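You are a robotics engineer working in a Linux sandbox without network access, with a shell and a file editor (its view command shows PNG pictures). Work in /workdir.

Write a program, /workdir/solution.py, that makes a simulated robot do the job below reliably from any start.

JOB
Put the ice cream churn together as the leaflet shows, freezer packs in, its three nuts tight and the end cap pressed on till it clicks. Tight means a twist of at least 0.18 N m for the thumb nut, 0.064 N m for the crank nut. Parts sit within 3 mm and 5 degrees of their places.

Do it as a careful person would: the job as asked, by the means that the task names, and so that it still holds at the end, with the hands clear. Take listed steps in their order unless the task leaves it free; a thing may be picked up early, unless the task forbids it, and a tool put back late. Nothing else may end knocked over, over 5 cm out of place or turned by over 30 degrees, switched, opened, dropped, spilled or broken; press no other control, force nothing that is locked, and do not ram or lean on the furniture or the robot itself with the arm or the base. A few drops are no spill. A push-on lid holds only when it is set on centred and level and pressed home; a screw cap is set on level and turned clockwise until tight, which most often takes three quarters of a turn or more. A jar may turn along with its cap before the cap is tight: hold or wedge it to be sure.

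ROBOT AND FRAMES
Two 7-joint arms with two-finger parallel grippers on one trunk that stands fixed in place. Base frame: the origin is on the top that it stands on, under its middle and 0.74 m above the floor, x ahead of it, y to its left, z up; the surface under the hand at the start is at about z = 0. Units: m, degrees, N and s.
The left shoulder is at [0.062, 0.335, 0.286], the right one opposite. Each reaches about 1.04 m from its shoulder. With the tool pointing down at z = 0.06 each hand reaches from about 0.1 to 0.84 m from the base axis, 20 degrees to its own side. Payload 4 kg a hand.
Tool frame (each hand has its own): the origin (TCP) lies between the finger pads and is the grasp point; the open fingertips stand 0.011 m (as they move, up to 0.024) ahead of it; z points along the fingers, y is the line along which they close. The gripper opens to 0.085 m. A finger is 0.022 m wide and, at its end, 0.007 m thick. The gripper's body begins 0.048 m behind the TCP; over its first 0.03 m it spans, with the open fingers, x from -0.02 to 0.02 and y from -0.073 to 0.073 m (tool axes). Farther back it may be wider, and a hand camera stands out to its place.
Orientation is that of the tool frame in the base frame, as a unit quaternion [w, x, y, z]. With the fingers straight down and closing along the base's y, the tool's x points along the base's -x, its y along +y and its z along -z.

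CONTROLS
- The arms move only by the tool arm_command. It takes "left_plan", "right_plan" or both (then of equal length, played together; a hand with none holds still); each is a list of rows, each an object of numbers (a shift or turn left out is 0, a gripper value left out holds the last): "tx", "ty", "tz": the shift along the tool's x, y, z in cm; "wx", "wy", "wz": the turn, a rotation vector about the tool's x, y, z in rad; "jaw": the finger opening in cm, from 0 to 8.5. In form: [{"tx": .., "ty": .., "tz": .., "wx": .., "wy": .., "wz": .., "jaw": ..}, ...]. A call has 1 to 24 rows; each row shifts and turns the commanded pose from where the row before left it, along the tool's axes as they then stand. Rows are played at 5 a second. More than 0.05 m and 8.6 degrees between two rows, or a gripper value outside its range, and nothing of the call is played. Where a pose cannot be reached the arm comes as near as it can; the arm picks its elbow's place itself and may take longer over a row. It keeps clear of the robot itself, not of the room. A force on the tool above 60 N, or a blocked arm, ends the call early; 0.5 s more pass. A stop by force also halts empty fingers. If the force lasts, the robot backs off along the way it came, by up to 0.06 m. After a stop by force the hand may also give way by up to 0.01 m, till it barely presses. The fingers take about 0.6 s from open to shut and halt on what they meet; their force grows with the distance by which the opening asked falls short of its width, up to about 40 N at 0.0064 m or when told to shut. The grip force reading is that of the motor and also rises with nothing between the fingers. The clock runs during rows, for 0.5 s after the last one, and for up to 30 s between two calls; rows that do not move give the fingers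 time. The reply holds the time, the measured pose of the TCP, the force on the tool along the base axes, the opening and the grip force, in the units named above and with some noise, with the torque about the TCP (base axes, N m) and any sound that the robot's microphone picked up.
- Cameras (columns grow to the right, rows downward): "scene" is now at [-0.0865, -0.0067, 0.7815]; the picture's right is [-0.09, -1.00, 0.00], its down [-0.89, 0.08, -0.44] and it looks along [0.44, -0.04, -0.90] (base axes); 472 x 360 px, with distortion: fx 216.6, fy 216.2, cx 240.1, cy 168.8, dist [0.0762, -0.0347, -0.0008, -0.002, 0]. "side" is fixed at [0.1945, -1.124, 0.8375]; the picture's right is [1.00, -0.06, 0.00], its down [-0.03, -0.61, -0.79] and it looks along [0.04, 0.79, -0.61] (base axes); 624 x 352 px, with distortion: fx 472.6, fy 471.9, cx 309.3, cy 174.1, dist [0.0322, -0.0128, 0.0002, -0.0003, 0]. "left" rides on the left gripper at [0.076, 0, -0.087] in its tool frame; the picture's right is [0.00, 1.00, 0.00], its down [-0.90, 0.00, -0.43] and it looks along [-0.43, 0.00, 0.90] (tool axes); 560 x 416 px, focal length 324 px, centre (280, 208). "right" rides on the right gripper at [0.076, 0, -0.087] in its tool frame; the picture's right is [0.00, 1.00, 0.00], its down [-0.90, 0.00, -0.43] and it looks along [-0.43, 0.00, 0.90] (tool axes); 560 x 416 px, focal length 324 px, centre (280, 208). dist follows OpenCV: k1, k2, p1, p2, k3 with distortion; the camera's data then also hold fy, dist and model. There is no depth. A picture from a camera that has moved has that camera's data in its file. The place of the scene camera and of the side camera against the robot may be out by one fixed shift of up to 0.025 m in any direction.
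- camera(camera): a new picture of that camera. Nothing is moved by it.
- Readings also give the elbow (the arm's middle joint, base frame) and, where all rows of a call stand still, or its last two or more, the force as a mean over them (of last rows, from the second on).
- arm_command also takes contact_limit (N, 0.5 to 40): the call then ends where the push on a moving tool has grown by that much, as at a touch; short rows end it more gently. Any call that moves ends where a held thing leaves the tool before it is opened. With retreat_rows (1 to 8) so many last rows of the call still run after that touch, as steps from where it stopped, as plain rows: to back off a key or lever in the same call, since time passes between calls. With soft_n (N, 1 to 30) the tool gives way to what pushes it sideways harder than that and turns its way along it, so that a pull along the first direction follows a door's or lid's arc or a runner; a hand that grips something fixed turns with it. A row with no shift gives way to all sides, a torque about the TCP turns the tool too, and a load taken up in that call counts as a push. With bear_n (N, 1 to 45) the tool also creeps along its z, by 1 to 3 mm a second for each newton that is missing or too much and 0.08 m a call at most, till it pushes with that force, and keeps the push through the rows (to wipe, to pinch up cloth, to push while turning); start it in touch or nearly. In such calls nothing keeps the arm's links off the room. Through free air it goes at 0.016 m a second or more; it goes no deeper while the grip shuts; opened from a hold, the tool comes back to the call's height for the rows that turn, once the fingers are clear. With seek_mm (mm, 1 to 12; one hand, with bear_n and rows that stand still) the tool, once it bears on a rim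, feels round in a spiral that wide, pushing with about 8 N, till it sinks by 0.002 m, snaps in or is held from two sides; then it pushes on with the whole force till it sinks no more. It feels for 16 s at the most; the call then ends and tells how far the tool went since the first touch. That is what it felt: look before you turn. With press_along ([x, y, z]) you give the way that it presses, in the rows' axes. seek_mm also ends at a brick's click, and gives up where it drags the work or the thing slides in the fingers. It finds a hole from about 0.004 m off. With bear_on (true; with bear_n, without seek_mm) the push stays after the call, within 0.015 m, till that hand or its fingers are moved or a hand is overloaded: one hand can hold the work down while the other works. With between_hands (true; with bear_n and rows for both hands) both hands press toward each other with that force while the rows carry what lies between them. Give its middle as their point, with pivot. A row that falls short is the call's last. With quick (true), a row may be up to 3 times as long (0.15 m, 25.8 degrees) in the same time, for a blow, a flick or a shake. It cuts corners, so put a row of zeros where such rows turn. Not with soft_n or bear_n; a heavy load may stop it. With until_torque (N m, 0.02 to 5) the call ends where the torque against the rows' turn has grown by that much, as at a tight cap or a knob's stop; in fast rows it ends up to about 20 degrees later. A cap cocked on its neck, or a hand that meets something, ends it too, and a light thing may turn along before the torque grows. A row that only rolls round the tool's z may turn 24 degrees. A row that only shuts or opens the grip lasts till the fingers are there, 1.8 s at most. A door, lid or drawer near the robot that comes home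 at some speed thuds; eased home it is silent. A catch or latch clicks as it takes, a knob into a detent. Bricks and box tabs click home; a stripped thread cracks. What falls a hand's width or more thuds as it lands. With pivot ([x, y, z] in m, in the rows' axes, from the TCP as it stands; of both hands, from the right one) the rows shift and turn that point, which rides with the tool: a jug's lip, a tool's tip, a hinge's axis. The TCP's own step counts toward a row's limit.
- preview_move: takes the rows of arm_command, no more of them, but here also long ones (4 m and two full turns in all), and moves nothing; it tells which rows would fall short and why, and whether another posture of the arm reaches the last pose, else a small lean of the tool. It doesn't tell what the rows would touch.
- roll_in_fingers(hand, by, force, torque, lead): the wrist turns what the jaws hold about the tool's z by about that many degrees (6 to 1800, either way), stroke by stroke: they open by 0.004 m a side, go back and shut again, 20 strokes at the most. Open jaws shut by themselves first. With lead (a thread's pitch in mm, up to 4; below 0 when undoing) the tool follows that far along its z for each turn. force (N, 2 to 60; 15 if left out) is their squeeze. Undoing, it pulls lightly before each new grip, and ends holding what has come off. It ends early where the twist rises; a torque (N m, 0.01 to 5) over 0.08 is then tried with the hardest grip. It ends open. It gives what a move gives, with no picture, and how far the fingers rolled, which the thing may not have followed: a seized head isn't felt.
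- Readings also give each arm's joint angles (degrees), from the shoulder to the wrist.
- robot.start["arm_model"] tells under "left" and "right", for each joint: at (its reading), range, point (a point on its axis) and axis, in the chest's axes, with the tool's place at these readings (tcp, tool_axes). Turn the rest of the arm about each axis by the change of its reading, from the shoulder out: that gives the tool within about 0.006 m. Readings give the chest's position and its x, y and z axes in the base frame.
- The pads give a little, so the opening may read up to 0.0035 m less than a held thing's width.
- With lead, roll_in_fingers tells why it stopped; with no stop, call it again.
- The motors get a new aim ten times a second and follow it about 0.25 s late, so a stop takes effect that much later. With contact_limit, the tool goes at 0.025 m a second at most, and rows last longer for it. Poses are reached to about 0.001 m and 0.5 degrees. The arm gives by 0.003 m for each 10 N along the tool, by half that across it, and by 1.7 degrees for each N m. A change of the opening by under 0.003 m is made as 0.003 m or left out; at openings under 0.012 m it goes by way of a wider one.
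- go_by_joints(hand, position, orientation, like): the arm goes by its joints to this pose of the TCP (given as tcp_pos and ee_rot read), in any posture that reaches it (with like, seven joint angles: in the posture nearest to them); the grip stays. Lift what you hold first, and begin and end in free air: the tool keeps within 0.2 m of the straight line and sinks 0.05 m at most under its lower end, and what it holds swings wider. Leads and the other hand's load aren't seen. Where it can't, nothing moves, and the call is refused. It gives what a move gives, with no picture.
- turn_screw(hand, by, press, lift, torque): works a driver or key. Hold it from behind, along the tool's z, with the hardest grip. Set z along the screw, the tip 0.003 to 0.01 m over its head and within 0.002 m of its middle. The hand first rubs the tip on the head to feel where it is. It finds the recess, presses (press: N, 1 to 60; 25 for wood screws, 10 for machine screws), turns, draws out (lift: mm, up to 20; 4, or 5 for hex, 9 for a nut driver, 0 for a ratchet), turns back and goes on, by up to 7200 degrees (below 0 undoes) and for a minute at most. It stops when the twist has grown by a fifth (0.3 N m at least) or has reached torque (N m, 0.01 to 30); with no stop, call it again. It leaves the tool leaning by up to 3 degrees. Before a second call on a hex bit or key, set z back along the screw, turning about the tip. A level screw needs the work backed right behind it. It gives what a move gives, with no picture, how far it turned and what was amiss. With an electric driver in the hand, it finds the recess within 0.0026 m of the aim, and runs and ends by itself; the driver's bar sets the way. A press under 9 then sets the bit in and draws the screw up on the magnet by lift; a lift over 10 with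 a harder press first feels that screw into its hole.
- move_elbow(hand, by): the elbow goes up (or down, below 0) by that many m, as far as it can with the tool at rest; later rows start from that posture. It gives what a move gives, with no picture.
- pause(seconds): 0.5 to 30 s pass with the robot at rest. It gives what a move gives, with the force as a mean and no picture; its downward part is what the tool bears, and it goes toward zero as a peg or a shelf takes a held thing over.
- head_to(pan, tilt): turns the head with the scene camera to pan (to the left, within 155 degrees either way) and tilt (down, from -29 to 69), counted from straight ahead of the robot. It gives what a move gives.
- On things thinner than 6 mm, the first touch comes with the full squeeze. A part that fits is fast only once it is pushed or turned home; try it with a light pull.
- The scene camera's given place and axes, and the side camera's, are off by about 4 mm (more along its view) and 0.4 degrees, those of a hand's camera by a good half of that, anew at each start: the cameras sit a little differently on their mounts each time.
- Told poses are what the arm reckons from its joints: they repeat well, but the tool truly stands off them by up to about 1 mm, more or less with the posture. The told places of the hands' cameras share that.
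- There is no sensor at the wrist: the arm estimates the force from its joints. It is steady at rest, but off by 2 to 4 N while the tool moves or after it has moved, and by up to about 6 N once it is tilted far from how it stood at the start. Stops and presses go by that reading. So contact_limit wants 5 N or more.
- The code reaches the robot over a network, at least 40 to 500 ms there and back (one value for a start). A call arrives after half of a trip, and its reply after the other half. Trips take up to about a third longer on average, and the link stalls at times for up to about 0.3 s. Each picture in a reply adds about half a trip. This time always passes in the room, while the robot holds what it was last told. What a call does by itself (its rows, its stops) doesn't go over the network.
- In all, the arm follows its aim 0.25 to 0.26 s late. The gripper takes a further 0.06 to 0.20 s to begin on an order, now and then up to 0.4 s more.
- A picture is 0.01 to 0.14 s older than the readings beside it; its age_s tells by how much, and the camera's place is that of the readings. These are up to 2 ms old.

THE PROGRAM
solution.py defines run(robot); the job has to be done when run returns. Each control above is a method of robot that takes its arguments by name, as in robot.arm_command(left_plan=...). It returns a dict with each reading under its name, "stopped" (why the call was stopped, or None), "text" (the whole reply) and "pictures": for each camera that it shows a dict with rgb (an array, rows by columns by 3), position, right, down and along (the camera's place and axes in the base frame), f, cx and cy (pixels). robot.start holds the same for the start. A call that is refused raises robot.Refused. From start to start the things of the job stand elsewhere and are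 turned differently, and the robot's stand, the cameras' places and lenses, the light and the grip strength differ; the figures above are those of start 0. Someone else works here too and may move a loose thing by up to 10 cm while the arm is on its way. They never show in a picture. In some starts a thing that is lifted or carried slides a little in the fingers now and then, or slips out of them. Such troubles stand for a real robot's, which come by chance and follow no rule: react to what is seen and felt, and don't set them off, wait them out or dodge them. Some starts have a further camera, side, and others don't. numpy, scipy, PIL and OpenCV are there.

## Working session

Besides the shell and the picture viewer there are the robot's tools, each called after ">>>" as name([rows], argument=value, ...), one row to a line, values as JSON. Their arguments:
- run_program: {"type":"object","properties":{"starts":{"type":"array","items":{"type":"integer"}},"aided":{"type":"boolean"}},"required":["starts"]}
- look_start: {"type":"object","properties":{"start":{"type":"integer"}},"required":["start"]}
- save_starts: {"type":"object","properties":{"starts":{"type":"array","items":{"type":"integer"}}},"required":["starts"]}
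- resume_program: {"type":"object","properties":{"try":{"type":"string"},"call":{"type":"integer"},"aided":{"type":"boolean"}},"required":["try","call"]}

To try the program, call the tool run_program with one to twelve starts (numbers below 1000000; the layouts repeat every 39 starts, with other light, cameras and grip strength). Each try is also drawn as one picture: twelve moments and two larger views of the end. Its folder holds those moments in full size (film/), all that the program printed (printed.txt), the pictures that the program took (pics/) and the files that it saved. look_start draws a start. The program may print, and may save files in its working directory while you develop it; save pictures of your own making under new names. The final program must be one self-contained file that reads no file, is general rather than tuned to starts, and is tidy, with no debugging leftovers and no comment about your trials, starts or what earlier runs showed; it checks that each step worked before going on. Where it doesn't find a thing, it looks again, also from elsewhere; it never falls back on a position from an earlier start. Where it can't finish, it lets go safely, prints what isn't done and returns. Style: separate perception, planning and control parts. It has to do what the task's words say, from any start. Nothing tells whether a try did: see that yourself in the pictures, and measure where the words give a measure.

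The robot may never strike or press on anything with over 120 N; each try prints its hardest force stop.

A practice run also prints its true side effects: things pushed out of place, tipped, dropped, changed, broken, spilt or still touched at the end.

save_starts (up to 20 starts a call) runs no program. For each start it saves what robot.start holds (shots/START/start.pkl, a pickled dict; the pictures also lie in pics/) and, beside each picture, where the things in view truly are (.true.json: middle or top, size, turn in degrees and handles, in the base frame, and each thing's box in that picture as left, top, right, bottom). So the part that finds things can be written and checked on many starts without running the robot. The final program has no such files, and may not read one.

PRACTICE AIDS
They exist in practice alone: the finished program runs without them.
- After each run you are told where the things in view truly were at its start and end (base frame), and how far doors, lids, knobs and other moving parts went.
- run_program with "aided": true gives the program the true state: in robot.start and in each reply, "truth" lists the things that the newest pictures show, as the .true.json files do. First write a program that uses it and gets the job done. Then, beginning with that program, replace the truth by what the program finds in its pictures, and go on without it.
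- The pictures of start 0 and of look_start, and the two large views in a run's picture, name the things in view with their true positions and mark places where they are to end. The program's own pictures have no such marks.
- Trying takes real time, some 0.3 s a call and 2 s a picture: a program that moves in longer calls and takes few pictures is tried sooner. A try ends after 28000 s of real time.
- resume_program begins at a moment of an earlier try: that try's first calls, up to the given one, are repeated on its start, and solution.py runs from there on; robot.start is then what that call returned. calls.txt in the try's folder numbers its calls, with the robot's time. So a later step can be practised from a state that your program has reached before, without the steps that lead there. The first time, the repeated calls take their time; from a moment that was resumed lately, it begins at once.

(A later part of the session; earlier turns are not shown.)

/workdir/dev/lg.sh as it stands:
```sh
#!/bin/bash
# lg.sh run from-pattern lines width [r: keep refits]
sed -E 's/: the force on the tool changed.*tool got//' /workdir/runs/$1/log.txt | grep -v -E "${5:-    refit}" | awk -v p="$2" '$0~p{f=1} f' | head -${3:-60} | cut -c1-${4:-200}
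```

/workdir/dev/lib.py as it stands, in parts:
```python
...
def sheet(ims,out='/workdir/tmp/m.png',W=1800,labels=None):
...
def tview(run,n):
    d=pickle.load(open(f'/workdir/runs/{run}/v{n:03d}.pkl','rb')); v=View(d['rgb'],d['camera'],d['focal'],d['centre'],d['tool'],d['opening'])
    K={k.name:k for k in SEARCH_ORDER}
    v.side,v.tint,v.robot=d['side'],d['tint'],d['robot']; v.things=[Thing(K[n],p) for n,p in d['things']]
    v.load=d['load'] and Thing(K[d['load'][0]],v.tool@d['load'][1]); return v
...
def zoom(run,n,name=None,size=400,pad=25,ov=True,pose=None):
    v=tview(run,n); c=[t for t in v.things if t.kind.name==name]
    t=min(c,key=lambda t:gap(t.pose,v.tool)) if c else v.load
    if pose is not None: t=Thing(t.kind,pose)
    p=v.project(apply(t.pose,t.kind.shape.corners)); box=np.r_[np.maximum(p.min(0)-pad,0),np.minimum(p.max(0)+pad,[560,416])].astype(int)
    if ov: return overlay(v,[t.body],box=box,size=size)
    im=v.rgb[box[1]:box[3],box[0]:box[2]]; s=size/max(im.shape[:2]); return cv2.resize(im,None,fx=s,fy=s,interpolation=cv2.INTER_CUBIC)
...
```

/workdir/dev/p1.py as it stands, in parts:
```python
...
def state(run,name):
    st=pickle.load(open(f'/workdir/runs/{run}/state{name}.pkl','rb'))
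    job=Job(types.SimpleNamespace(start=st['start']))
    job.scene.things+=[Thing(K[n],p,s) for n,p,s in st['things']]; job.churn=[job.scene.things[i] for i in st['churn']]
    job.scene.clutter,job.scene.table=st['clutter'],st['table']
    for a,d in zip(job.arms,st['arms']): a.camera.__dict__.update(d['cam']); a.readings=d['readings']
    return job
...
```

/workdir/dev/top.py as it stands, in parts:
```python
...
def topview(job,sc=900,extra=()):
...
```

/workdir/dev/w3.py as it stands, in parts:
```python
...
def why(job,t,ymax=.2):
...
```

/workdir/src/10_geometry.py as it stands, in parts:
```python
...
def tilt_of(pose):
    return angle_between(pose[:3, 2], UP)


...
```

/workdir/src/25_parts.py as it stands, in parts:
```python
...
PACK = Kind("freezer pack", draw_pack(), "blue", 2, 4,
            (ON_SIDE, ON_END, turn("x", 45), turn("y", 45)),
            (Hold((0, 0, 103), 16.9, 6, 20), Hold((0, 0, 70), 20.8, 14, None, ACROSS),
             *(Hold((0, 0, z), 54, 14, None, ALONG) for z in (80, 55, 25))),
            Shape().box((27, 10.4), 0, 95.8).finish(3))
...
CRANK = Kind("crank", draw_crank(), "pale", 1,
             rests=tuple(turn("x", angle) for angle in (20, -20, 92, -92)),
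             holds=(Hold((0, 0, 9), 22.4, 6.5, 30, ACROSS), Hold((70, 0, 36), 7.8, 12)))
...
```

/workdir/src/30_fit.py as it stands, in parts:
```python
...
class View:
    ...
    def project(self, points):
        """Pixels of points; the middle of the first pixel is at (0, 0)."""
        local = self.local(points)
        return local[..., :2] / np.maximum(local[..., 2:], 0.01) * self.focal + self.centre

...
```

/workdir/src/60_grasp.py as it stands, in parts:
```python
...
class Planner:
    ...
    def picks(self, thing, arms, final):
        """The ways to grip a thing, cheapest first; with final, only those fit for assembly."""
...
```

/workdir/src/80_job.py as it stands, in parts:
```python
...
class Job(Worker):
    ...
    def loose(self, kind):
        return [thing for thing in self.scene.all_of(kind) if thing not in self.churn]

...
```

```bash
cd /workdir; grep -h -A2 "REFUSED" runs/017_start*/log.txt runs/014_start*/log.txt | grep -v TROUBLE | cut -c1-170 | head -40; grep -c REFUSED runs/017_start*/log.txt; for s in 31 32 36; do echo "=== $s"; dev/lg.sh 017_start$s "== .*freezer pack" 200 150 "refit|measure|lower True|close |stopped in row|plan NONE|cannot be gripped|hold 0 cost|tilt 0.000|w 16" | grep -v "^== step" | tail -40; done
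```

```text
  REFUSED go_by_joints it found no way there; nothing moved
  # 252 arm_ l {} F [-2.2 -3.1 4.7]  stopped in row 24 (left hand): the held thing left the tool; the commanded pose is now the measured one
--
  REFUSED go_by_joints it found no way there; nothing moved
  update v51 freezer pack False [0.0 0.0 0.0][0.0 0.0 0.0] tilt 0 score 0.72
--
  REFUSED go_by_joints it found no way there; nothing moved
  inhand v47 [-0.6 0.0 0.2][0.1 -0.2 -0.0] sup 0.621 378
--
  REFUSED go_by_joints it found no way there; nothing moved
  # 261 arm_ l {} F [0.1 3.0 -1.8]  stopped in row 6 (left hand): the arm was blocked; the commanded pose is now the measured one
--
  REFUSED go_by_joints it found no way there; nothing moved
  update v59 freezer pack False [0.0 0.0 0.0][0.0 0.0 0.0] tilt 0 score 0.753
--
  REFUSED go_by_joints it found no way there; nothing moved
  inhand v66 [-0.6 0.2 0.1][0.1 -0.1 0.0] sup 0.607 380
--
  REFUSED go_by_joints it found no way there; nothing moved
  inhand v45 [-1.1 0.0 0.3][-0.0 -0.1 0.0] sup 0.671 382
--
  REFUSED go_by_joints it found no way there; nothing moved
  update v54 freezer pack False [0.0 0.0 0.0][0.0 0.0 0.0] tilt 0 score 0.736
--
  REFUSED go_by_joints it found no way there; nothing moved
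  inhand v41 [-0.9 0.0 1.0][0.1 -0.1 -0.0] sup 0.666 376
--
  REFUSED go_by_joints it found no way there; nothing moved
  inhand v68 [-0.7 -0.0 1.0][0.0 -0.3 -0.0] sup 0.87 236
--
  REFUSED go_by_joints it found no way there; nothing moved
  update v97 freezer pack False [0.0 0.0 0.0][0.0 0.0 0.0] tilt 0 score 0.842
--
  REFUSED go_by_joints it found no way there; nothing moved
  swing right [20.2 26.4 2.8 96.1 -46.4 57.0 -77.4] [48.3 57.1 -0.0 42.9 -40.3 39.9 53.8]
--
  REFUSED go_by_joints it found no way there; nothing moved
  swing right [-63.6 49.0 -1.3 100.9 -67.6 56.3 -38.3] [-50.5 35.6 -0.0 99.1 -54.3 45.7 110.1]
  REFUSED go_by_joints it found no way there; nothing moved
  swing right [-63.6 49.0 -1.3 100.9 -67.6 56.3 -38.3] [-51.7 42.7 -0.0 84.2 -43.7 62.9 115.8]
runs/017_start22/log.txt:2
runs/017_start23/log.txt:0
runs/017_start25/log.txt:0
runs/017_start26/log.txt:0
runs/017_start27/log.txt:0
runs/017_start28/log.txt:4
runs/017_start31/log.txt:2
runs/017_start32/log.txt:3
runs/017_start33/log.txt:0
runs/017_start34/log.txt:0
runs/017_start35/log.txt:0
runs/017_start36/log.txt:0
=== 31
  inhand v34 [-0.6 -0.0 0.6][0.5 0.3 0.4] sup 0.7 278
  update v36 freezer pack True [1.4 0.1 0.0][-0.0 -0.0 -0.3] tilt 0.00111 score 0.785
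  inhand v37 [-0.1 0.0 0.8][-0.0 0.2 -0.2] sup 0.712 285
  inhand v40 [-0.8 0.0 -0.4][0.1 -0.0 0.6] sup 0.735 268
  plan left [450.2 44.4 10.0] pitch -90 hold 4 cost 13.2 to [584.3 430.3 10.1] tilt 90 6.3s
  update v42 freezer pack True [-0.9 0.9 0.8][-0.0 -0.7 0.2] tilt 90.3 score 0.852
  plan left [449.4 45.2 10.4] pitch -90 hold 4 cost 13.8 to [529.1 475.2 10.4] tilt 90 7.0s
  grip 235 w 54 [0.3 0.4 0.2][0.1 -0.4 0.2]
  inhand v43 [-0.5 -0.1 0.9][-0.1 -1.0 -0.0] sup 0.695 265
  plan left [530.0 420.0 10.1] pitch 60 hold 3 cost 10.4 to [530.0 420.0 -0.5] tilt 0 1.5s
  update v44 freezer pack True [0.1 1.0 -1.0][-0.5 0.0 -0.4] tilt 89.7 score 0.835
  plan left [529.8 421.0 9.6] pitch 60 hold 3 cost 10.3 to [530.0 420.0 -0.5] tilt 0 1.5s
  grip 249 w 54 [0.2 0.7 0.0][-0.1 0.1 0.2]
  REFUSED go_by_joints it found no way there; nothing moved
  TROUBLE 252 v44 the left arm refused a move: it found no way there; nothing moved
  inhand v45 [-1.1 0.0 0.3][-0.0 -0.1 0.0] sup 0.671 382
  update v46 freezer pack False [0.0 0.0 0.0][0.0 0.0 0.0] tilt 0 score 0.835
  update v47 freezer pack False [0.0 0.0 0.0][0.0 0.0 0.0] tilt 0 score 0.835
  TROUBLE 267 v47 the freezer pack is not where it was
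  # 269 arm_ l {} F [-0.4 -1.0 0.0]  heard: thud
  # 270 go_b l {} F [-0.3 -1.2 -1.3]  heard: thud
  found v51 freezer pack [684.5 328.7 10.0] tilt 90.2 0.663
  plan left [684.5 328.7 10.0] pitch -52 hold 3 cost 10.1 to [530.0 420.0 -0.5] tilt 0 1.3s
  update v52 freezer pack True [-0.6 1.1 0.2][-0.0 0.2 -0.1] tilt 90 score 0.736
  plan left [683.9 329.9 10.4] pitch -52 hold 3 cost 10 to [530.0 420.0 -0.5] tilt 0 1.3s
  grip 283 w 54 [0.5 -0.5 -0.3][0.4 0.4 0.3]
  inhand v53 [-1.0 0.0 1.3][0.0 0.1 -0.0] sup 0.887 182
  REFUSED go_by_joints it found no way there; nothing moved
  TROUBLE 295 v53 the left arm refused a move: it found no way there; nothing moved
  update v54 freezer pack False [0.0 0.0 0.0][0.0 0.0 0.0] tilt 0 score 0.736
  update v55 freezer pack False [0.0 0.0 0.0][0.0 0.0 0.0] tilt 0 score 0.736
  TROUBLE 301 v55 the freezer pack is not where it was
  # 303 arm_ l {} F [0.2 0.2 -1.0]  heard: thud, thud
  TROUBLE 376 v87 the freezer pack is nowhere to be seen
  TROUBLE 444 v115 the freezer pack is nowhere to be seen
  TROUBLE 512 v143 the freezer pack is nowhere to be seen
  TROUBLE 580 v171 the freezer pack is nowhere to be seen
  TROUBLE 648 v199 the freezer pack is nowhere to be seen
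  TROUBLE 716 v227 the freezer pack is nowhere to be seen
== end 718 t 1259 real 1673 rss 282
=== 32
  plan left [470.2 532.8 9.3] pitch 45 hold 3 cost 11.1 to [530.0 320.0 -0.5] tilt 0 1.4s
  update v76 freezer pack True [-0.0 0.4 0.1][-0.0 -0.1 -0.0] tilt 89.8 score 0.769
  plan left [470.1 533.2 9.5] pitch 45 hold 3 cost 11.1 to [530.0 320.0 -0.5] tilt 0 1.5s
  grip 378 w 54.1 [0.0 0.0 -0.3][0.0 -0.0 -0.2]
  inhand v77 [-0.4 0.1 0.0][0.0 -0.2 0.0] sup 0.7 324
  update v78 freezer pack False [0.0 0.0 0.0][0.0 0.0 0.0] tilt 0 score 0.769
  update v79 freezer pack False [0.0 0.0 0.0][0.0 0.0 0.0] tilt 0 score 0.769
  TROUBLE 392 v79 the freezer pack is not where it was
  # 394 arm_ l {} F [-3.1 0.0 -1.8]  heard: thud
  found v83 freezer pack [533.4 394.7 9.9] tilt 89.8 0.802
  plan left [533.4 394.7 9.9] pitch 45 hold 3 cost 11.5 to [530.0 320.0 -0.5] tilt 0 1.4s
  update v84 freezer pack True [-1.3 -1.8 -0.4][0.3 1.6 -0.1] tilt 90 score 0.802
  update v85 freezer pack True [0.6 1.5 0.2][0.2 -0.3 0.0] tilt 89.8 score 0.828
  plan left [532.8 394.4 9.8] pitch 60 hold 3 cost 11.2 to [530.0 320.0 -0.5] tilt 0 2.5s
  update v86 freezer pack True [-0.3 -0.8 -0.1][-0.2 0.3 0.0] tilt 90.1 score 0.847
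  plan left [532.5 393.6 9.4] pitch 45 hold 3 cost 11.4 to [530.0 320.0 -0.5] tilt 0 1.8s
  update v87 freezer pack True [-0.2 -0.7 -0.1][0.0 0.0 0.0] tilt 90 score 0.802
  plan left [532.3 392.9 9.3] pitch 45 hold 3 cost 11.8 to [530.0 320.0 -0.5] tilt 0 2.6s
  grip 415 w 54.1 [0.1 0.5 0.7][-0.0 0.1 -0.2]
  inhand v88 [-0.5 0.1 -0.4][0.0 -0.1 0.0] sup 0.659 324
  update v89 freezer pack False [0.0 0.0 0.0][0.0 0.0 0.0] tilt 0 score 0.802
  update v90 freezer pack False [0.0 0.0 0.0][0.0 0.0 0.0] tilt 0 score 0.802
  TROUBLE 429 v90 the freezer pack is not where it was
  # 431 arm_ l {} F [-2.1 -0.9 -2.6]  heard: thud
  found v94 freezer pack [523.0 265.9 14.2] tilt 88.8 0.818
  plan left [523.0 265.9 14.2] pitch 60 hold 3 cost 10.7 to [530.0 320.0 -0.5] tilt 0 1.7s
  update v95 freezer pack True [-0.2 -0.8 -1.1][-1.4 -1.6 -0.0] tilt 88 score 0.842
  plan left [522.7 265.2 13.9] pitch 60 hold 3 cost 10.4 to [530.0 320.0 -0.5] tilt 0 1.5s
  grip 445 w 54.1 [0.5 -0.2 0.5][0.2 -0.1 0.4]
  inhand v96 [-0.9 0.0 0.6][0.4 -0.0 -0.0] sup 0.684 376
  REFUSED go_by_joints it found no way there; nothing moved
  TROUBLE 458 v96 the left arm refused a move: it found no way there; nothing moved
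  update v97 freezer pack False [0.0 0.0 0.0][0.0 0.0 0.0] tilt 0 score 0.842
  update v98 freezer pack False [0.0 0.0 0.0][0.0 0.0 0.0] tilt 0 score 0.842
  TROUBLE 464 v98 the freezer pack is not where it was
  # 466 arm_ l {} F [-0.3 -0.8 -3.5]  heard: thud
  TROUBLE 539 v130 the freezer pack is nowhere to be seen
  TROUBLE 607 v158 the freezer pack is nowhere to be seen
  TROUBLE 675 v186 the freezer pack is nowhere to be seen
== end 677 t 1406 real 1955 rss 283
=== 36
  inhand v32 [-0.0 -0.0 -0.4][0.2 -0.3 0.1] sup 0.753 273
  inhand v35 [-0.0 -0.0 -0.3][0.4 -0.0 -0.0] sup 0.738 260
  plan right [115.5 131.9 9.9] pitch -90 hold 3 cost 9.65 to [112.3 -660.4 11.2] tilt 91 3.8s
  update v37 freezer pack True [0.6 0.1 -0.4][0.5 1.2 0.2] tilt 89.5 score 0.854
== end 199 t 432 real 795 rss 209
```

```bash
cd /workdir; dev/lg.sh 017_start34 "== .* crank call" 30 170 "refit" | head -30; echo; dev/lg.sh 017_start23 "== step 13" 30 170 "refit"; cat dev/p1.py dev/top.py dev/w3.py; cat dev/ed.py
```

```text
== step 15 crank call 353 t 1038 real 2178 rss 207
  plan right [318.0 -398.2 40.0] pitch -10 hold 0 cost 2.36 final 0.1s
  update v69 crank True [-0.7 0.7 0.0][-0.0 -0.0 -0.1] tilt 0.000795 score 0.8
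  plan right [317.3 -397.5 40.0] pitch -10 hold 0 cost 2.35 final 0.1s
  close right w 21.8
  grip 361 w 21.8 [0.7 0.4 -0.3][-0.1 -0.1 0.2]
  # 363 go_b r {} F [-2.6 -2.0 -0.2]  heard: thud|stopped (right hand): the held thing left the tool; the commanded pose is now the measured one
  TROUBLE 363 v69 the crank slipped out of the fingers
  swing right [4.9 11.9 0.2 120.3 1.3 57.1 2.3] [51.1 13.7 -0.0 101.8 -3.8 73.8 -21.2]
  found v72 crank [348.3 -280.1 16.7] tilt 93.2 0.742
== step 15 crank call 371 t 1069 real 2212 rss 207
  plan NONE 3.3s
  TROUBLE 371 v72 the crank cannot be gripped where it lies
== step 15 crank call 371 t 1069 real 2216 rss 207
  plan NONE 3.3s
  TROUBLE 371 v72 the crank cannot be gripped where it lies
== step 15 crank call 371 t 1069 real 2220 rss 207
  plan NONE 3.4s
  TROUBLE 371 v72 the crank cannot be gripped where it lies
== step 15 crank call 371 t 1069 real 2224 rss 207
  plan NONE 3.5s
  TROUBLE 371 v72 the crank cannot be gripped where it lies
== step 15 crank call 371 t 1069 real 2228 rss 207
  plan NONE 3.5s
  TROUBLE 371 v72 the crank cannot be gripped where it lies
== step 15 crank call 371 t 1069 real 2232 rss 207
  plan NONE 3.5s
  TROUBLE 371 v72 the crank cannot be gripped where it lies
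== step 15 crank call 371 t 1069 real 2236 rss 207
  plan NONE 3.3s

== step 13 thumb nut call 381 t 934 real 1626 rss 223
  plan left [176.5 349.6 7.0] pitch -38 hold 0 cost 6.2 to [370.0 320.0 8.0] tilt 0 0.8s
  update v74 thumb nut True [-0.6 0.5 -0.0][-0.0 -0.0 -0.0] tilt 0.000134 score 0.719
  plan left [175.9 350.1 7.0] pitch -38 hold 0 cost 4.98 to [370.0 320.0 8.0] tilt 0 0.7s
  close left w 25.1
  grip 390 w 25.1 [0.4 1.0 0.4][-0.0 -0.2 0.0]
  # 391 arm_ l {} F [-1.4 -1.7 -0.6]  stopped in row 4 (left hand): the held thing left the tool; the commanded pose is now the measured one
  TROUBLE 391 v74 the thumb nut slipped out of the fingers
Traceback (most recent call last):
  File "solution.py", line 2643, in _
    try: old(self)
         ~~~^^^^^^
  File "solution.py", line 2503, in assemble
    self.persist(partial(self.install_next, len(self.churn) + 1), 8)
    ~~~~~~~~~~~~^^^^^^^^^^^^^^^^^^^^^^^^^^^^^^^^^^^^^^^^^^^^^^^^^^^^
  File "solution.py", line 2482, in persist
    self.recover()
    ~~~~~~~~~~~~^^
  File "solution.py", line 2186, in recover
    self.search(lost.kind, arm, lost.middle * [1, 1, 0])
    ~~~~~~~~~~~^^^^^^^^^^^^^^^^^^^^^^^^^^^^^^^^^^^^^^^^^
  File "solution.py", line 2558, in <lambda>
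    old = getattr(cls, name); setattr(cls, name, lambda self, *a, **k: f(old, self, *a, **k))
                                                                       ~^^^^^^^^^^^^^^^^^^^^
  File "solution.py", line 2610, in _
    old(self, kind, *a, **k); t = self.scene.things[-1]; note('  found', f'v{NV[0]}', t.kind.name, t.middle / MM, 'tilt', tilt_of(t.pose), t.score)
    ~~~^^^^^^^^^^^^^^^^^^^^^
  File "solution.py", line 2039, in search
    thing = self.scene.find(kind, self.overlook(arm, near), near, 0.25)
  File "solution.py", line 1099, in find
# offline planning check on surveyed starts
from f1 import *
import types
def note(*a): pass
K={k.name:k for k in SEARCH_ORDER}
def mk(s):
    d=pickle.load(open(f'/workdir/shots/{s}/start.pkl','rb'))
    job=Job(types.SimpleNamespace(start=d)); vs=load(s); job.scene.outline_table(vs)
    job.scene.things+=[Thing(K[n],p) for n,p in pickle.load(open(f'/workdir/tmp/found{s}.pkl','rb'))]
    job.churn=job.scene.all_of(TUB); return job
def teleport(arm,tool,w=None):
    q=arm.kinematics.solve(tool); r=dict(arm.readings); x,y,z,ww=Rotation.from_matrix(tool[:3,:3]).as_quat()
    r[arm.side+'_ee_rot']=[ww,x,y,z]; r[arm.side+'_tcp_pos']=tool[:3,3]; r[arm.side+'_joint angles']=q
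    if w is not None: r[arm.side+'_width']=w
    arm.readings=r
def simulate(job,s,verbose,only=None):
    for a in job.arms: teleport(a,a.parking)
    for seat in SEATS:
        if not job.loose(seat.kind): print(s,'missing',seat.kind.name); return
        t0=time.time()
        try: seat=job.prepared(seat)
        except Trouble as e: print(s,e); seat=replace(seat,parent=job.built(seat.carrier),arms=tuple(job.arms))
        things=job.loose(seat.kind); thing=things[0]; tp=time.time()-t0
        if seat.kind in(CRANK,CRANK_NUT) and verbose: print(s,seat.kind.name,seat.yaws[:4],[a.side for a in seat.arms],f'{tp:.1f}s')
        for k in range(4):
            t0=time.time(); tr=job.planner.transfer(things,seat); t1=time.time()
            if tr is None: print(s,seat.kind.name,'NO PLAN',thing.middle.round(3),round(tilt_of(thing.pose)),f'{t1-t0:.1f}s'); break
            thing=tr.thing; things=[thing]; final=tr.goals.final
            p=tr.pick; arm=p.arm; teleport(job.other(arm),job.other(arm).parking); teleport(arm,arm.pose,max(p.opening,0.05))
            r1=job.planner.route(arm,p.standoff); teleport(arm,p.tool,p.hold.width*MM); arm.load=Load(thing,p.hold,p.in_hand); job.scene.things.remove(thing)
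            tool=tr.goal@inverse(p.in_hand); r2=job.planner.route(arm,raised(tool,seat.goals.rise if final else 0.04))
            if verbose or not final or tr.cost>9 or not r1 or not r2 or len(r1[1])+len(r2[1])>3 or t1-t0>8:
                print(s,seat.kind.name,thing.middle.round(2),f'tilt {tilt_of(thing.pose):.0f}',arm.side,'pitch',p.pitch,f'slope {180-tilt_of(p.tool):.0f} open {p.opening/MM-p.hold.width:.0f} cost {p.cost:.1f} {tr.cost:.1f}','final' if final else tr.goal[:3,3].round(2),[r and f'{r[0][2,3]:.2f}/{len(r[1])}' for r in(r1,r2)],f'{t1-t0:.1f}s {time.time()-t1:.1f}s')
            if final and seat.kind is CRANK_NUT:
                teleport(arm,tool); h=job.planner.steadying(arm,seat.parent.pose)
                r=h and job.planner.route(h.arm,h.standoff)
                print(s,'holder',h and (h.arm.side,h.pitch,round(h.cost,1)),r and f'{r[0][2,3]:.2f}/{len(r[1])}')
            arm.load=None; job.scene.things.append(thing); thing.pose=tr.goal; teleport(arm,raised(tool,0.05))
            if final: break
        thing.pose=raised(seat.nearest(thing.pose),-seat.drop*MM); job.churn.append(thing)
def state(run,name):
    st=pickle.load(open(f'/workdir/runs/{run}/state{name}.pkl','rb'))
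    job=Job(types.SimpleNamespace(start=st['start']))
    job.scene.things+=[Thing(K[n],p,s) for n,p,s in st['things']]; job.churn=[job.scene.things[i] for i in st['churn']]
    job.scene.clutter,job.scene.table=st['clutter'],st['table']
    for a,d in zip(job.arms,st['arms']): a.camera.__dict__.update(d['cam']); a.readings=d['readings']
    return job
if __name__=='__main__':
    for s in [int(a) for a in sys.argv[1:] if a!='-v']:
        t0=time.time(); simulate(mk(s),s,'-v' in sys.argv); print(s,f'{time.time()-t0:.0f}s')
# top view of a scene for planning
from p1 import *
def topview(job,sc=900,extra=()):
    im=np.full((int(.85*sc),int(1.7*sc),3),255,np.uint8)
    P=lambda p:np.c_[(0.85-p[:,1])*sc,(0.75-p[:,0])*sc].astype(np.int32)
    for t in sorted(job.scene.things,key=lambda t:t.kind.loose):
        col=dict(red=(220,0,0),blue=(0,0,255),yellow=(200,180,0),green=(0,160,0),black=(0,0,0),brown=(130,70,0),plywood=(220,200,150)).get(t.kind.colour,(120,120,120))
        for h in hulls_of(*t.body): cv2.polylines(im,[cv2.convexHull(P(h))],True,col,1,cv2.LINE_AA)
    for h in job.scene.clutter+MAST+[a.hulls()[0] for a in job.arms]: cv2.polylines(im,[cv2.convexHull(P(h))],True,(0,150,150),1,cv2.LINE_AA)
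    for h in extra: cv2.polylines(im,[cv2.convexHull(P(h))],True,(255,0,255),1,cv2.LINE_AA)
    return im
if __name__=='__main__':
    S=[int(a) for a in sys.argv[1:]]; sheet([topview(mk(s),520) for s in S],labels=S)
from p1 import *
def why(job,t,ymax=.2):
  pl=job.planner; part=squared(t); own=apply(part,t.kind.shape.fine)
  for arm in job.arms:
    space=pl.space(arm,t.middle,[t])
    for hi,hold in enumerate(t.kind.holds):
      for az,pitch in itertools.product(hold.azimuths,PITCHES):
        tool=part@grasp_pose(hold,az,pitch); slope=180-tilt_of(tool)
        if slope>62 or abs(tool[2,1])>ymax: continue
        qs=[arm.kinematics.solve(p) for p in(tool,tool@shift(z=-STANDOFF),raised(tool,.06))]
        if qs[0] is None: continue
        fl=space.floor_room(hand_solid(round(hold.width)),tool); tool=raised(tool,max(.0012-fl,0))
        print(arm.side,hi,az,pitch,f'slope {slope:.0f}',[int(q is not None) for q in qs],f'arm {space.arm_room(arm.kinematics,qs[0])*1000:.0f} floor {fl*1000:.1f}','hand',[round(space.hand_room(tool@shift(z=-b),(hold.width+8)*MM)*1000) for b in(0,.02,.045,.07)],'own',round(hand_solid(round(hold.width+8)).distance(tool,own)*1000))
if __name__=='__main__':
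    job=state('013_start19','06r'); t=job.loose(GRIP)[0]; print(t.pose); why(job,t); print(len(job.planner.picks(t,job.arms,False)))
    job=state('013_start8','04r'); v=tview('013_start8',33); arm=job.arms[1]; teleport(arm,v.tool,0.0276); t=job.loose(BUSHING)[0]; job.scene.things.remove(t)
    arm.load=Load(t,BUSHING.holds[0],inverse(v.tool)@v.load.pose); print(arm.load.in_hand)
    sp=job.planner.free_spots(Thing(BUSHING,arm.part),[arm],[arm]); print(np.array(sp)[:5]); print(job.planner.spot_for_load(arm))
def sub(f,a,b,n=1):
    import glob
    f,=glob.glob('/workdir/src/'+f+'*'); s=open(f).read(); assert s.count(a)>=1,(f,a); assert n==0 or s.count(a)==n,(f,a,s.count(a)); open(f,'w').write(s.replace(a,b))
def between(f,a,b,new):
    """replace from the start of a up to (not including) b"""
    import glob
    f,=glob.glob('/workdir/src/'+f+'*'); s=open(f).read(); assert s.count(a)==1,(f,a,s.count(a)); i=s.index(a); j=s.index(b,i+1) if b else len(s); open(f,'w').write(s[:i]+new+s[j:])
```

```bash
cd /workdir/dev; export OMP_NUM_THREADS=1 OPENBLAS_NUM_THREADS=1; cat > t1.py <<'E'
from top import *
import os
ims=[];L=[]
for s in (26,36,33,34,23,31):
    run=f'017_start{s}'; names=sorted(glob.glob(f'/workdir/runs/{run}/state*.pkl'),key=os.path.getmtime); n=names[-1].split('state')[-1][:-4] if s!=31 else '01'
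    job=state(run,n); ims.append(topview(job,520)); L.append(f'{s} {n}')
sheet(ims,labels=L)
E
python t1.py; sed -n 1,200p ../src/30_fit.py | grep -n "def hand_hulls" ; grep -n -A42 "^def fingertip" ../src/*.py | cut -d- -f3- | head -90; grep -n "MAST\b *=" -A3 ../src/*.py; grep -n "LINK_RADIUS *=" ../src/*.py
```

```text
../src/20_shapes.py:3:def fingertip(opening):
    """How far the fingertips stand ahead of the TCP."""
    return np.sqrt(0.0571 ** 2 - (opening / 2 - 0.0056) ** 2) - 0.0328


def gripper_blocks(opening):
    """Convex pieces of a hand: (half width along x, middle in x, outline in y and z), in mm."""
    a, tip = opening / 2 / MM, fingertip(opening) / MM
    finger = [(11, 0, [(a, tip - 38), (a + 7.5, tip - 38), (a + 7.5, tip), (a, tip)]),
              (8, 0, [(a + 7, tip - 38), (a + 14, tip - 38), (a + 13, tip - 7), (a + 7, tip - 5)]),
              (20, 0, [(5, -84), (19, -84), (a + 15, tip - 46), (a + 12, tip - 36),
                       (a + 1, tip - 40)]),
              (14, 0, [(a + 8, tip - 48), (48, -80), (66 + a / 7, -72 - a / 3),
                       (a + 31, tip - 40), (a + 14, tip - 34)])]
    mirrored = [(half, x, [(-y, z) for y, z in outline[::-1]]) for half, x, outline in finger]
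    body = [(20, 0, [(-45, -90), (45, -90), (42, -72), (20, -48), (-20, -48), (-42, -72)])]
    return finger + mirrored + body


@lru_cache(maxsize=None)
def gripper_shape(half_millimetres):
    shape = Shape()
    for half, x, outline in gripper_blocks(half_millimetres * MM / 2):
        shape.prism(outline, x - half, x + half, turn("z", 90) @ turn("x", 90))
    return shape.finish(8)


def gripper_bodies(view):
    if view.tool is None:
        return []
    return [(gripper_shape(round(2 * view.opening / MM)), view.tool)]


def rod(a, b, radius, rings=2):
    """Rings of points round a thick line."""
    ring = np.array([heading_vector(angle) for angle in range(0, 360, 30)]) * radius
    ring = ring @ swing(UP, unit(b - a))[:3, :3].T
    return np.concatenate([middle + ring for middle in np.linspace(a, b, rings)])


def block(xs, ys, zs):
    return np.array(list(itertools.product(xs, ys, zs))) * MM

../src/20_shapes.py:55:MAST = [rod(np.zeros(3), 0.1 * UP, 0.055, 8), block((-110, 0, 85), (-35, 0, 35), (70, 100, 135)),
../src/20_shapes.py-56-        rod(np.array([-0.02, 0, 0.1]), np.array([-0.1, 0, 0.85]), 0.05, 40)]
../src/20_shapes.py-57-LINK_RADIUS = 0.053
../src/20_shapes.py:57:LINK_RADIUS = 0.053
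```

View /workdir/tmp/m.png

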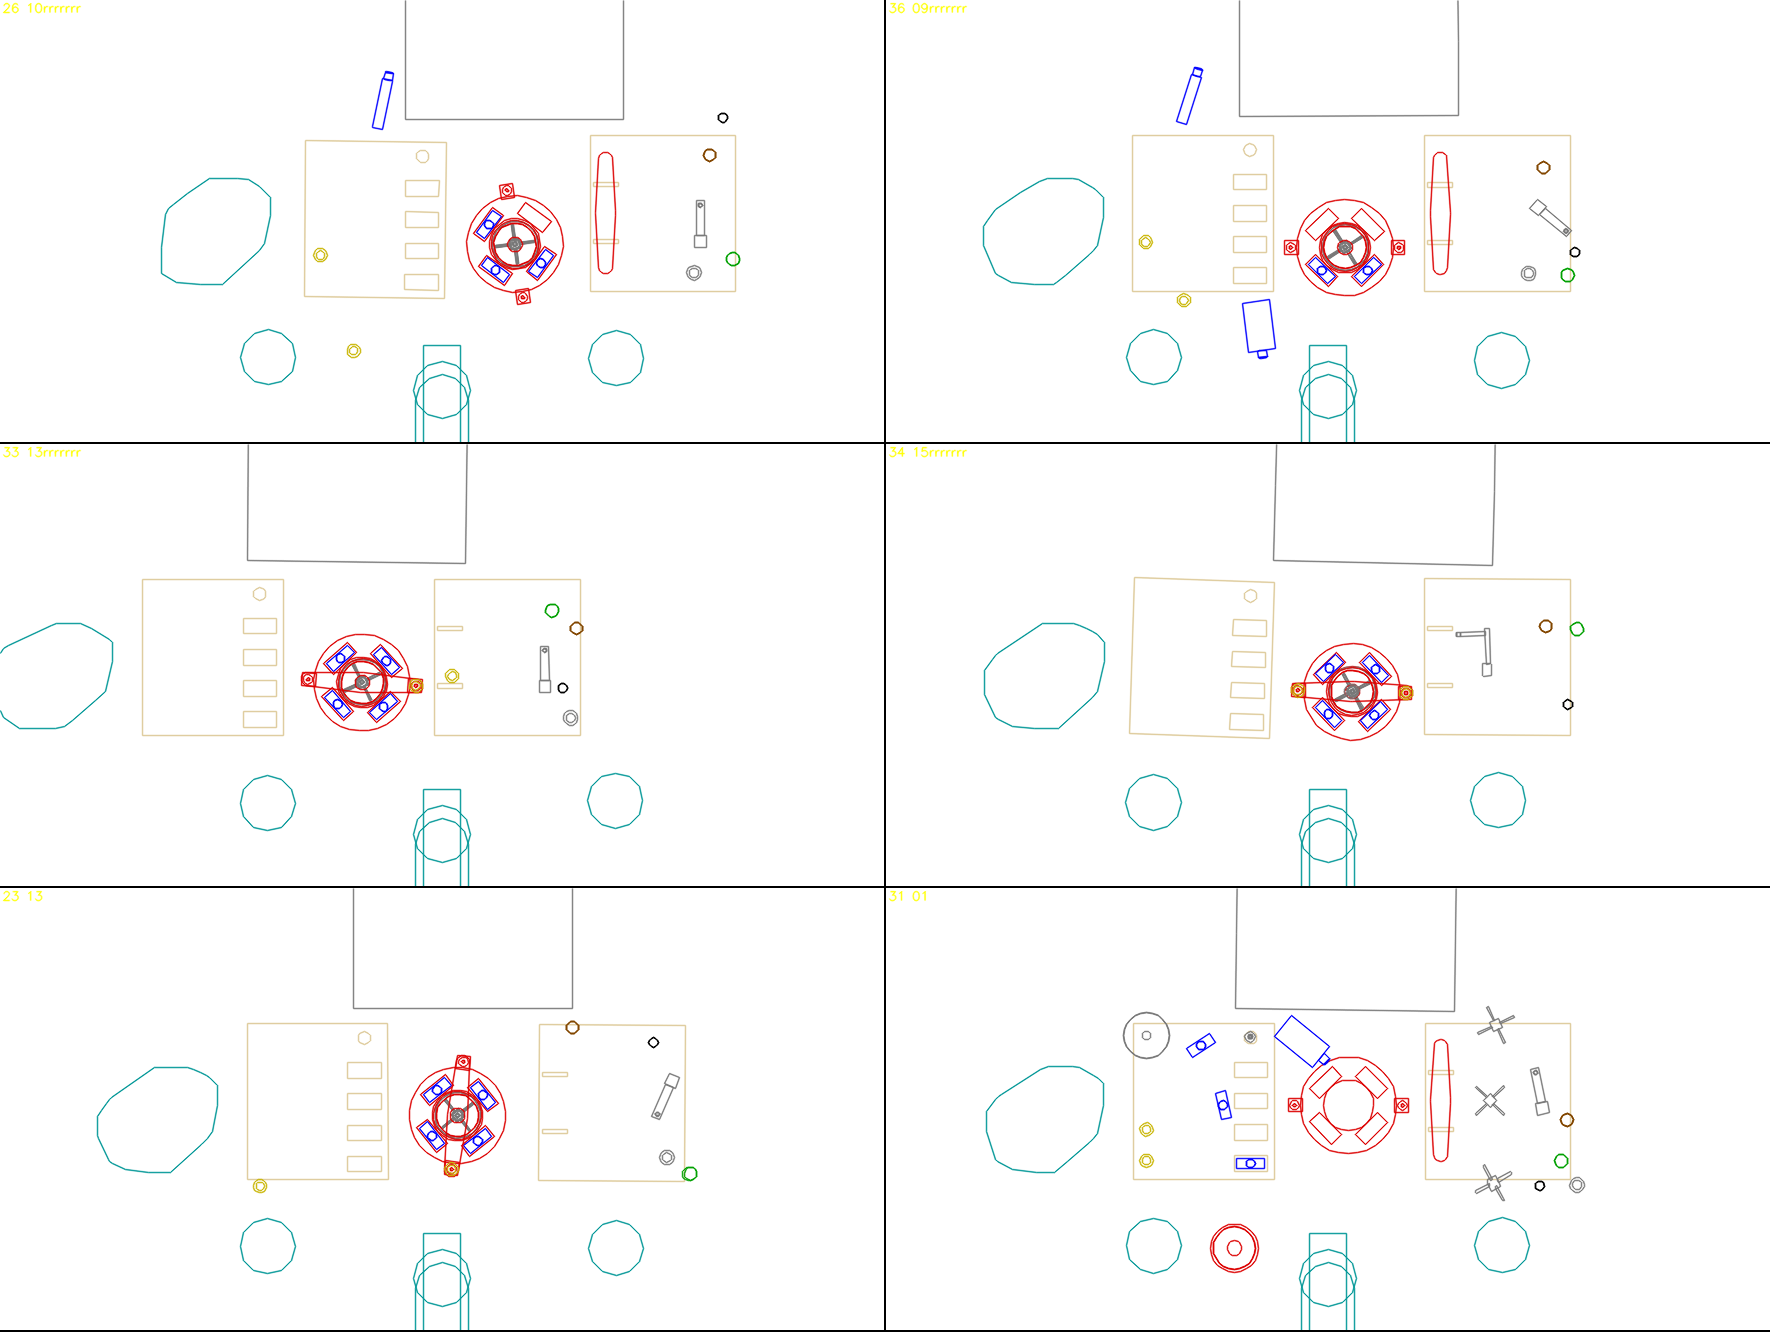

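```bash
cd /workdir; grep -E "stock" runs/017_start33/log.txt | cut -c1-600; dev/lg.sh 017_start33 "== step 13" 22 170 "refit"; cd dev; export OMP_NUM_THREADS=1 OPENBLAS_NUM_THREADS=1; cat > t2.py <<'E'
from w3 import *
for s,n,kind in((26,'10r',PACK),(34,'15rr',CRANK)):
    job=state(f'017_start{s}',n); t=job.loose(kind)[0]; print(s,t.pose,job.scene.wall); 
    pk=job.planner.picks(t,job.arms,False); print(len(pk),[(p.arm.side,kind.holds.index(p.hold),p.pitch,round(180-tilt_of(p.tool)),round(p.cost,1)) for p in pk[:12]])
    if not pk: why(job,t)
E
python t2.py | head -60; sed -n 44,57p ../src/20_shapes.py
```

```text
stock tub:0.78 leaflet:0.88 pack board:0.58 bridge board:0.75 can:0.86 freezer pack:0.71 freezer pack:0.69 freezer pack:0.69 freezer pack:0.65 lid:0.91 bridge:0.78 shaft:0.73 thumb nut:0.86 thumb nut:0.82 crank nut:0.84 paddle:0.84 paddle:0.81 paddle:0.78 crank:0.79 bushing:0.87 crank grip:0.60 end cap:0.79
== step 13 thumb nut call 319 t 835 real 1626 rss 210
  plan left [303.6 -19.7 11.5] pitch -38 hold 0 cost 9.34 to [150.0 -120.0 0.0] tilt 0 2.9s
  update v62 thumb nut True [7.0 0.8 3.5][2.3 0.4 83.0] tilt 0.000244 score 0.763
  plan left [310.4 -19.1 15.0] pitch 0 hold 0 cost 2.58 final 0.4s
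  update v63 thumb nut True [-4.5 -0.3 0.0][-0.0 -0.0 -104.3] tilt 6.6e-05 score 0.828
  plan left [305.9 -19.4 15.0] pitch -38 hold 0 cost 6.62 to [150.0 -120.0 0.0] tilt 0 2.9s
  update v64 thumb nut True [4.2 -0.3 -0.0][0.0 -0.0 118.5] tilt 0.000138 score 0.768
  plan left [310.1 -19.8 15.0] pitch 0 hold 0 cost 2.22 final 0.4s
  update v65 thumb nut True [-6.0 0.3 14.0][-117.5 -135.4 1.0] tilt 179 score 0.823
  update v66 thumb nut True [-0.2 -0.0 -0.3][-0.2 -0.1 0.4] tilt 179 score 0.815
  plan NONE 0.2s
  TROUBLE 337 v66 the thumb nut cannot be gripped where it lies
== step 13 thumb nut call 337 t 880 real 1667 rss 210
  plan NONE 0.2s
  TROUBLE 337 v66 the thumb nut cannot be gripped where it lies
== step 13 thumb nut call 337 t 880 real 1667 rss 210
  plan NONE 0.2s
  TROUBLE 337 v66 the thumb nut cannot be gripped where it lies
== step 13 thumb nut call 337 t 880 real 1668 rss 210
  plan NONE 0.2s
  TROUBLE 337 v66 the thumb nut cannot be gripped where it lies
== step 13 thumb nut call 337 t 880 real 1668 rss 210
26 [[-0.0059  0.2148  0.9766  0.5032]
 [ 0.0012  0.9767 -0.2148  0.1245]
 [-1.     -0.0001 -0.006   0.0272]
 [ 0.      0.      0.      1.    ]] 0.7528562897965597
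0 []
left 0 270 75 slope 15 [1, 1, 1] arm 5 floor 15.9 hand [-33, -33, -27, -24] own 3
left 0 270 90 slope 0 [1, 1, 1] arm 49 floor 18.5 hand [-25, -25, -25, -12] own 3
left 1 270 75 slope 15 [1, 1, 1] arm 33 floor 16.2 hand [-23, -23, -25, -23] own 5
left 1 270 90 slope 0 [1, 1, 1] arm 50 floor 18.7 hand [-17, -12, -6, -5] own 5
right 0 90 -90 slope 0 [1, 1, 1] arm 55 floor 18.5 hand [-12, -11, -11, -10] own 3
right 0 270 90 slope 0 [1, 1, 1] arm 55 floor 18.5 hand [-25, -25, -25, -12] own 3
right 1 90 -90 slope 0 [1, 1, 1] arm 53 floor 18.7 hand [-10, -7, 1, 5] own 5
right 1 270 90 slope 0 [1, 1, 1] arm 53 floor 18.7 hand [-17, -12, -6, -5] own 5
34 [[ 0.9969 -0.0637 -0.0455  0.3164]
 [ 0.0417 -0.0592  0.9974 -0.3135]
 [-0.0662 -0.9962 -0.0564  0.0207]
 [ 0.      0.      0.      1.    ]] 0.754300806194618
9 [('right', 1, 75, 19, np.float64(9.7)), ('right', 1, 90, 5, np.float64(9.8)), ('right', 1, -90, 5, np.float64(9.8)), ('left', 1, -75, 19, np.float64(10.1)), ('left', 1, -90, 5, np.float64(10.1)), ('right', 1, -75, 19, np.float64(10.2)), ('left', 1, 75, 19, np.float64(10.7)), ('left', 1, -90, 12, np.float64(11.1)), ('left', 1, 90, 5, np.float64(11.3))]
    return np.array(list(itertools.product(xs, ys, zs))) * MM


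def hand_hulls(opening):
    """Convex pieces of a hand with its camera and wrist, in the tool frame."""
    housings = [block((30, 100), (-25, 25), (-125, -76)), block((-62, 0), (-25, 25), (-130, -82)),
                block((0, 88), (-50, 50), (-190, -140)),
                rod(-0.078 * UP, -0.2 * UP, 0.042), rod(-0.15 * UP, -0.36 * UP, 0.052)]
    return gripper_shape(round(2 * opening / MM)).hulls + housings


MAST = [rod(np.zeros(3), 0.1 * UP, 0.055, 8), block((-110, 0, 85), (-35, 0, 35), (70, 100, 135)),
        rod(np.array([-0.02, 0, 0.1]), np.array([-0.1, 0, 0.85]), 0.05, 40)]
LINK_RADIUS = 0.053
```

```bash
cd /workdir/dev; export OMP_NUM_THREADS=1 OPENBLAS_NUM_THREADS=1; cat > t3.py <<'E'
from lib import *
ims=[zoom('017_start33',n,'thumb nut',size=330,ov=False,pad=30) for n in (62,63,64,65,66)]
for r,n in(('017_start33',62),('017_start26',46)): pass
for s in (26,36):
    for n in range(1,13):
        v=tview(f'017_start{s}',n); p=np.array([[0.556,0.112,0.027] if s==26 else [0.566,0.266,0.027]]); u=v.project(p)[0]
        if 60<u[0]<500 and 40<u[1]<330: ims.append(v.rgb.copy()); break
import pickle
ims.append(np.array(Image.open('/workdir/runs/017_start26/film/11_575s.png').convert('RGB')) if glob.glob('/workdir/runs/017_start26/film/11_575s.png') else np.array(Image.open(sorted(glob.glob('/workdir/runs/017_start26/film/*.png'))[-1]).convert('RGB')))
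sheet(ims)
E
python t3.py
```

```text
Traceback (most recent call last):
  File "/workdir/dev/t3.py", line 2, in <module>
    ims=[zoom('017_start33',n,'thumb nut',size=330,ov=False,pad=30) for n in (62,63,64,65,66)]
         ~~~~^^^^^^^^^^^^^^^^^^^^^^^^^^^^^^^^^^^^^^^^^^^^^^^^^^^^^^
  File "/workdir/dev/lib.py", line 68, in zoom
    im=v.rgb[box[1]:box[3],box[0]:box[2]]; s=size/max(im.shape[:2]); return cv2.resize(im,None,fx=s,fy=s,interpolation=cv2.INTER_CUBIC)
                                                                            ~~~~~~~~~~^^^^^^^^^^^^^^^^^^^^^^^^^^^^^^^^^^^^^^^^^^^^^^^^^
cv2.error: OpenCV(4.12.0) /io/opencv/modules/imgproc/src/resize.cpp:4208: error: (-215:Assertion failed) !ssize.empty() in function 'resize'
```

View /workdir/tmp/m.png

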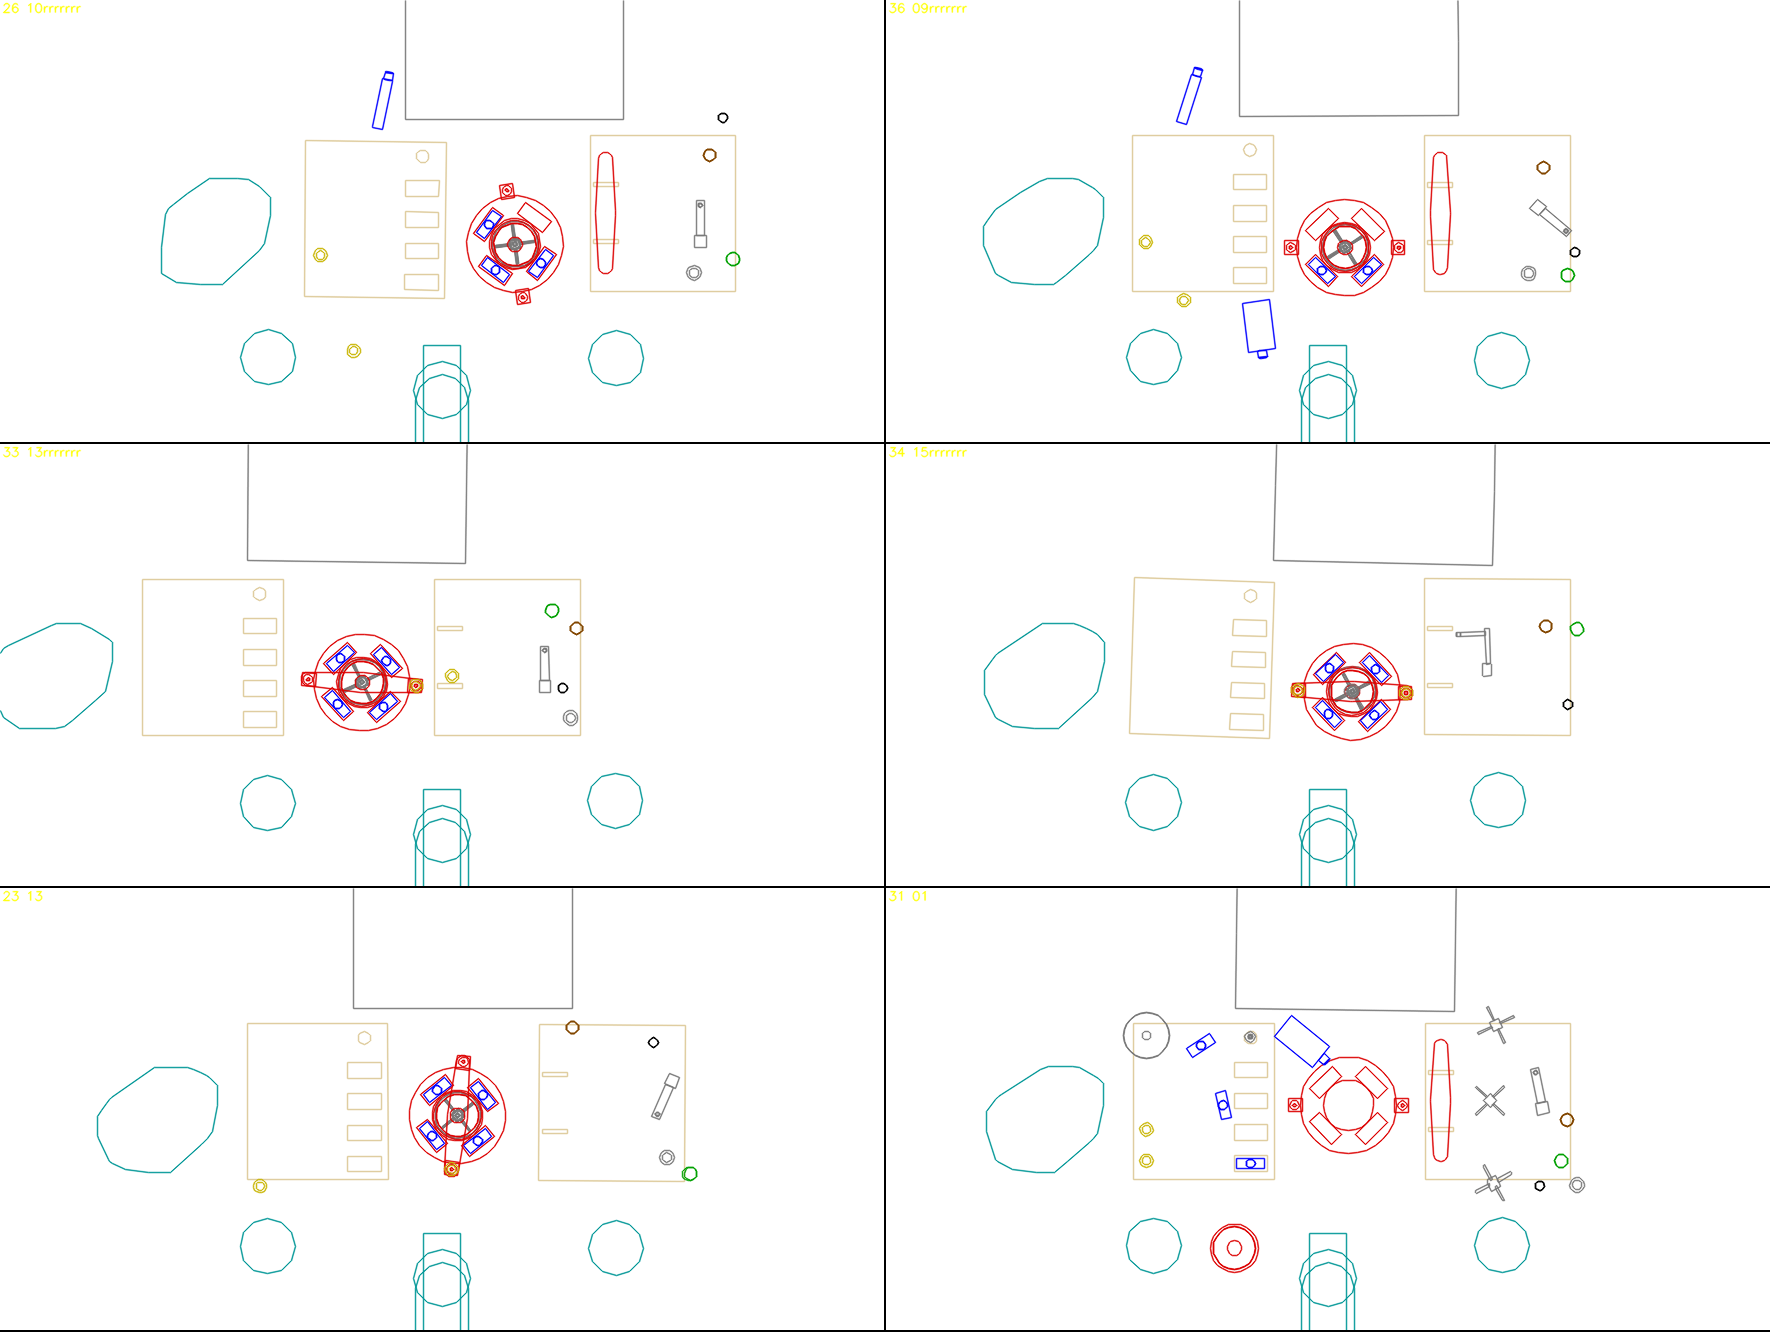

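```bash
cd /workdir/dev; export OMP_NUM_THREADS=1 OPENBLAS_NUM_THREADS=1; cat >> lib.py <<'E'
def crop(run,n,p,r=0.04,size=300):
    v=tview(run,n) if isinstance(n,int) else n; p=np.array(p,float); u=v.project(p[None])[0]; h=r*v.focal/np.linalg.norm(v.camera[:3,3]-p)
    if not(0<u[0]<560 and 0<u[1]<416): return None
    s=size/(2*h); return cv2.warpAffine(v.rgb,np.array([[s,0,size/2-s*u[0]],[0,s,size/2-s*u[1]]]),(size,size),flags=cv2.INTER_CUBIC)
def crops(run,ns,p,r=0.04,size=300): return [(n,im) for n in ns if (im:=crop(run,n,p,r,size)) is not None]
def csheet(items,W=1500): sheet([i for _,i in items],labels=[n for n,_ in items],W=W)
E
cat > t3.py <<'E'
from lib import *
csheet(crops('017_start33',range(62,67),(0.307,-0.019,0.015),0.035)+crops('017_start26',range(1,13),(0.556,0.112,0.027),0.15)[:5])
E
python t3.py
```

```text
(no output)
```

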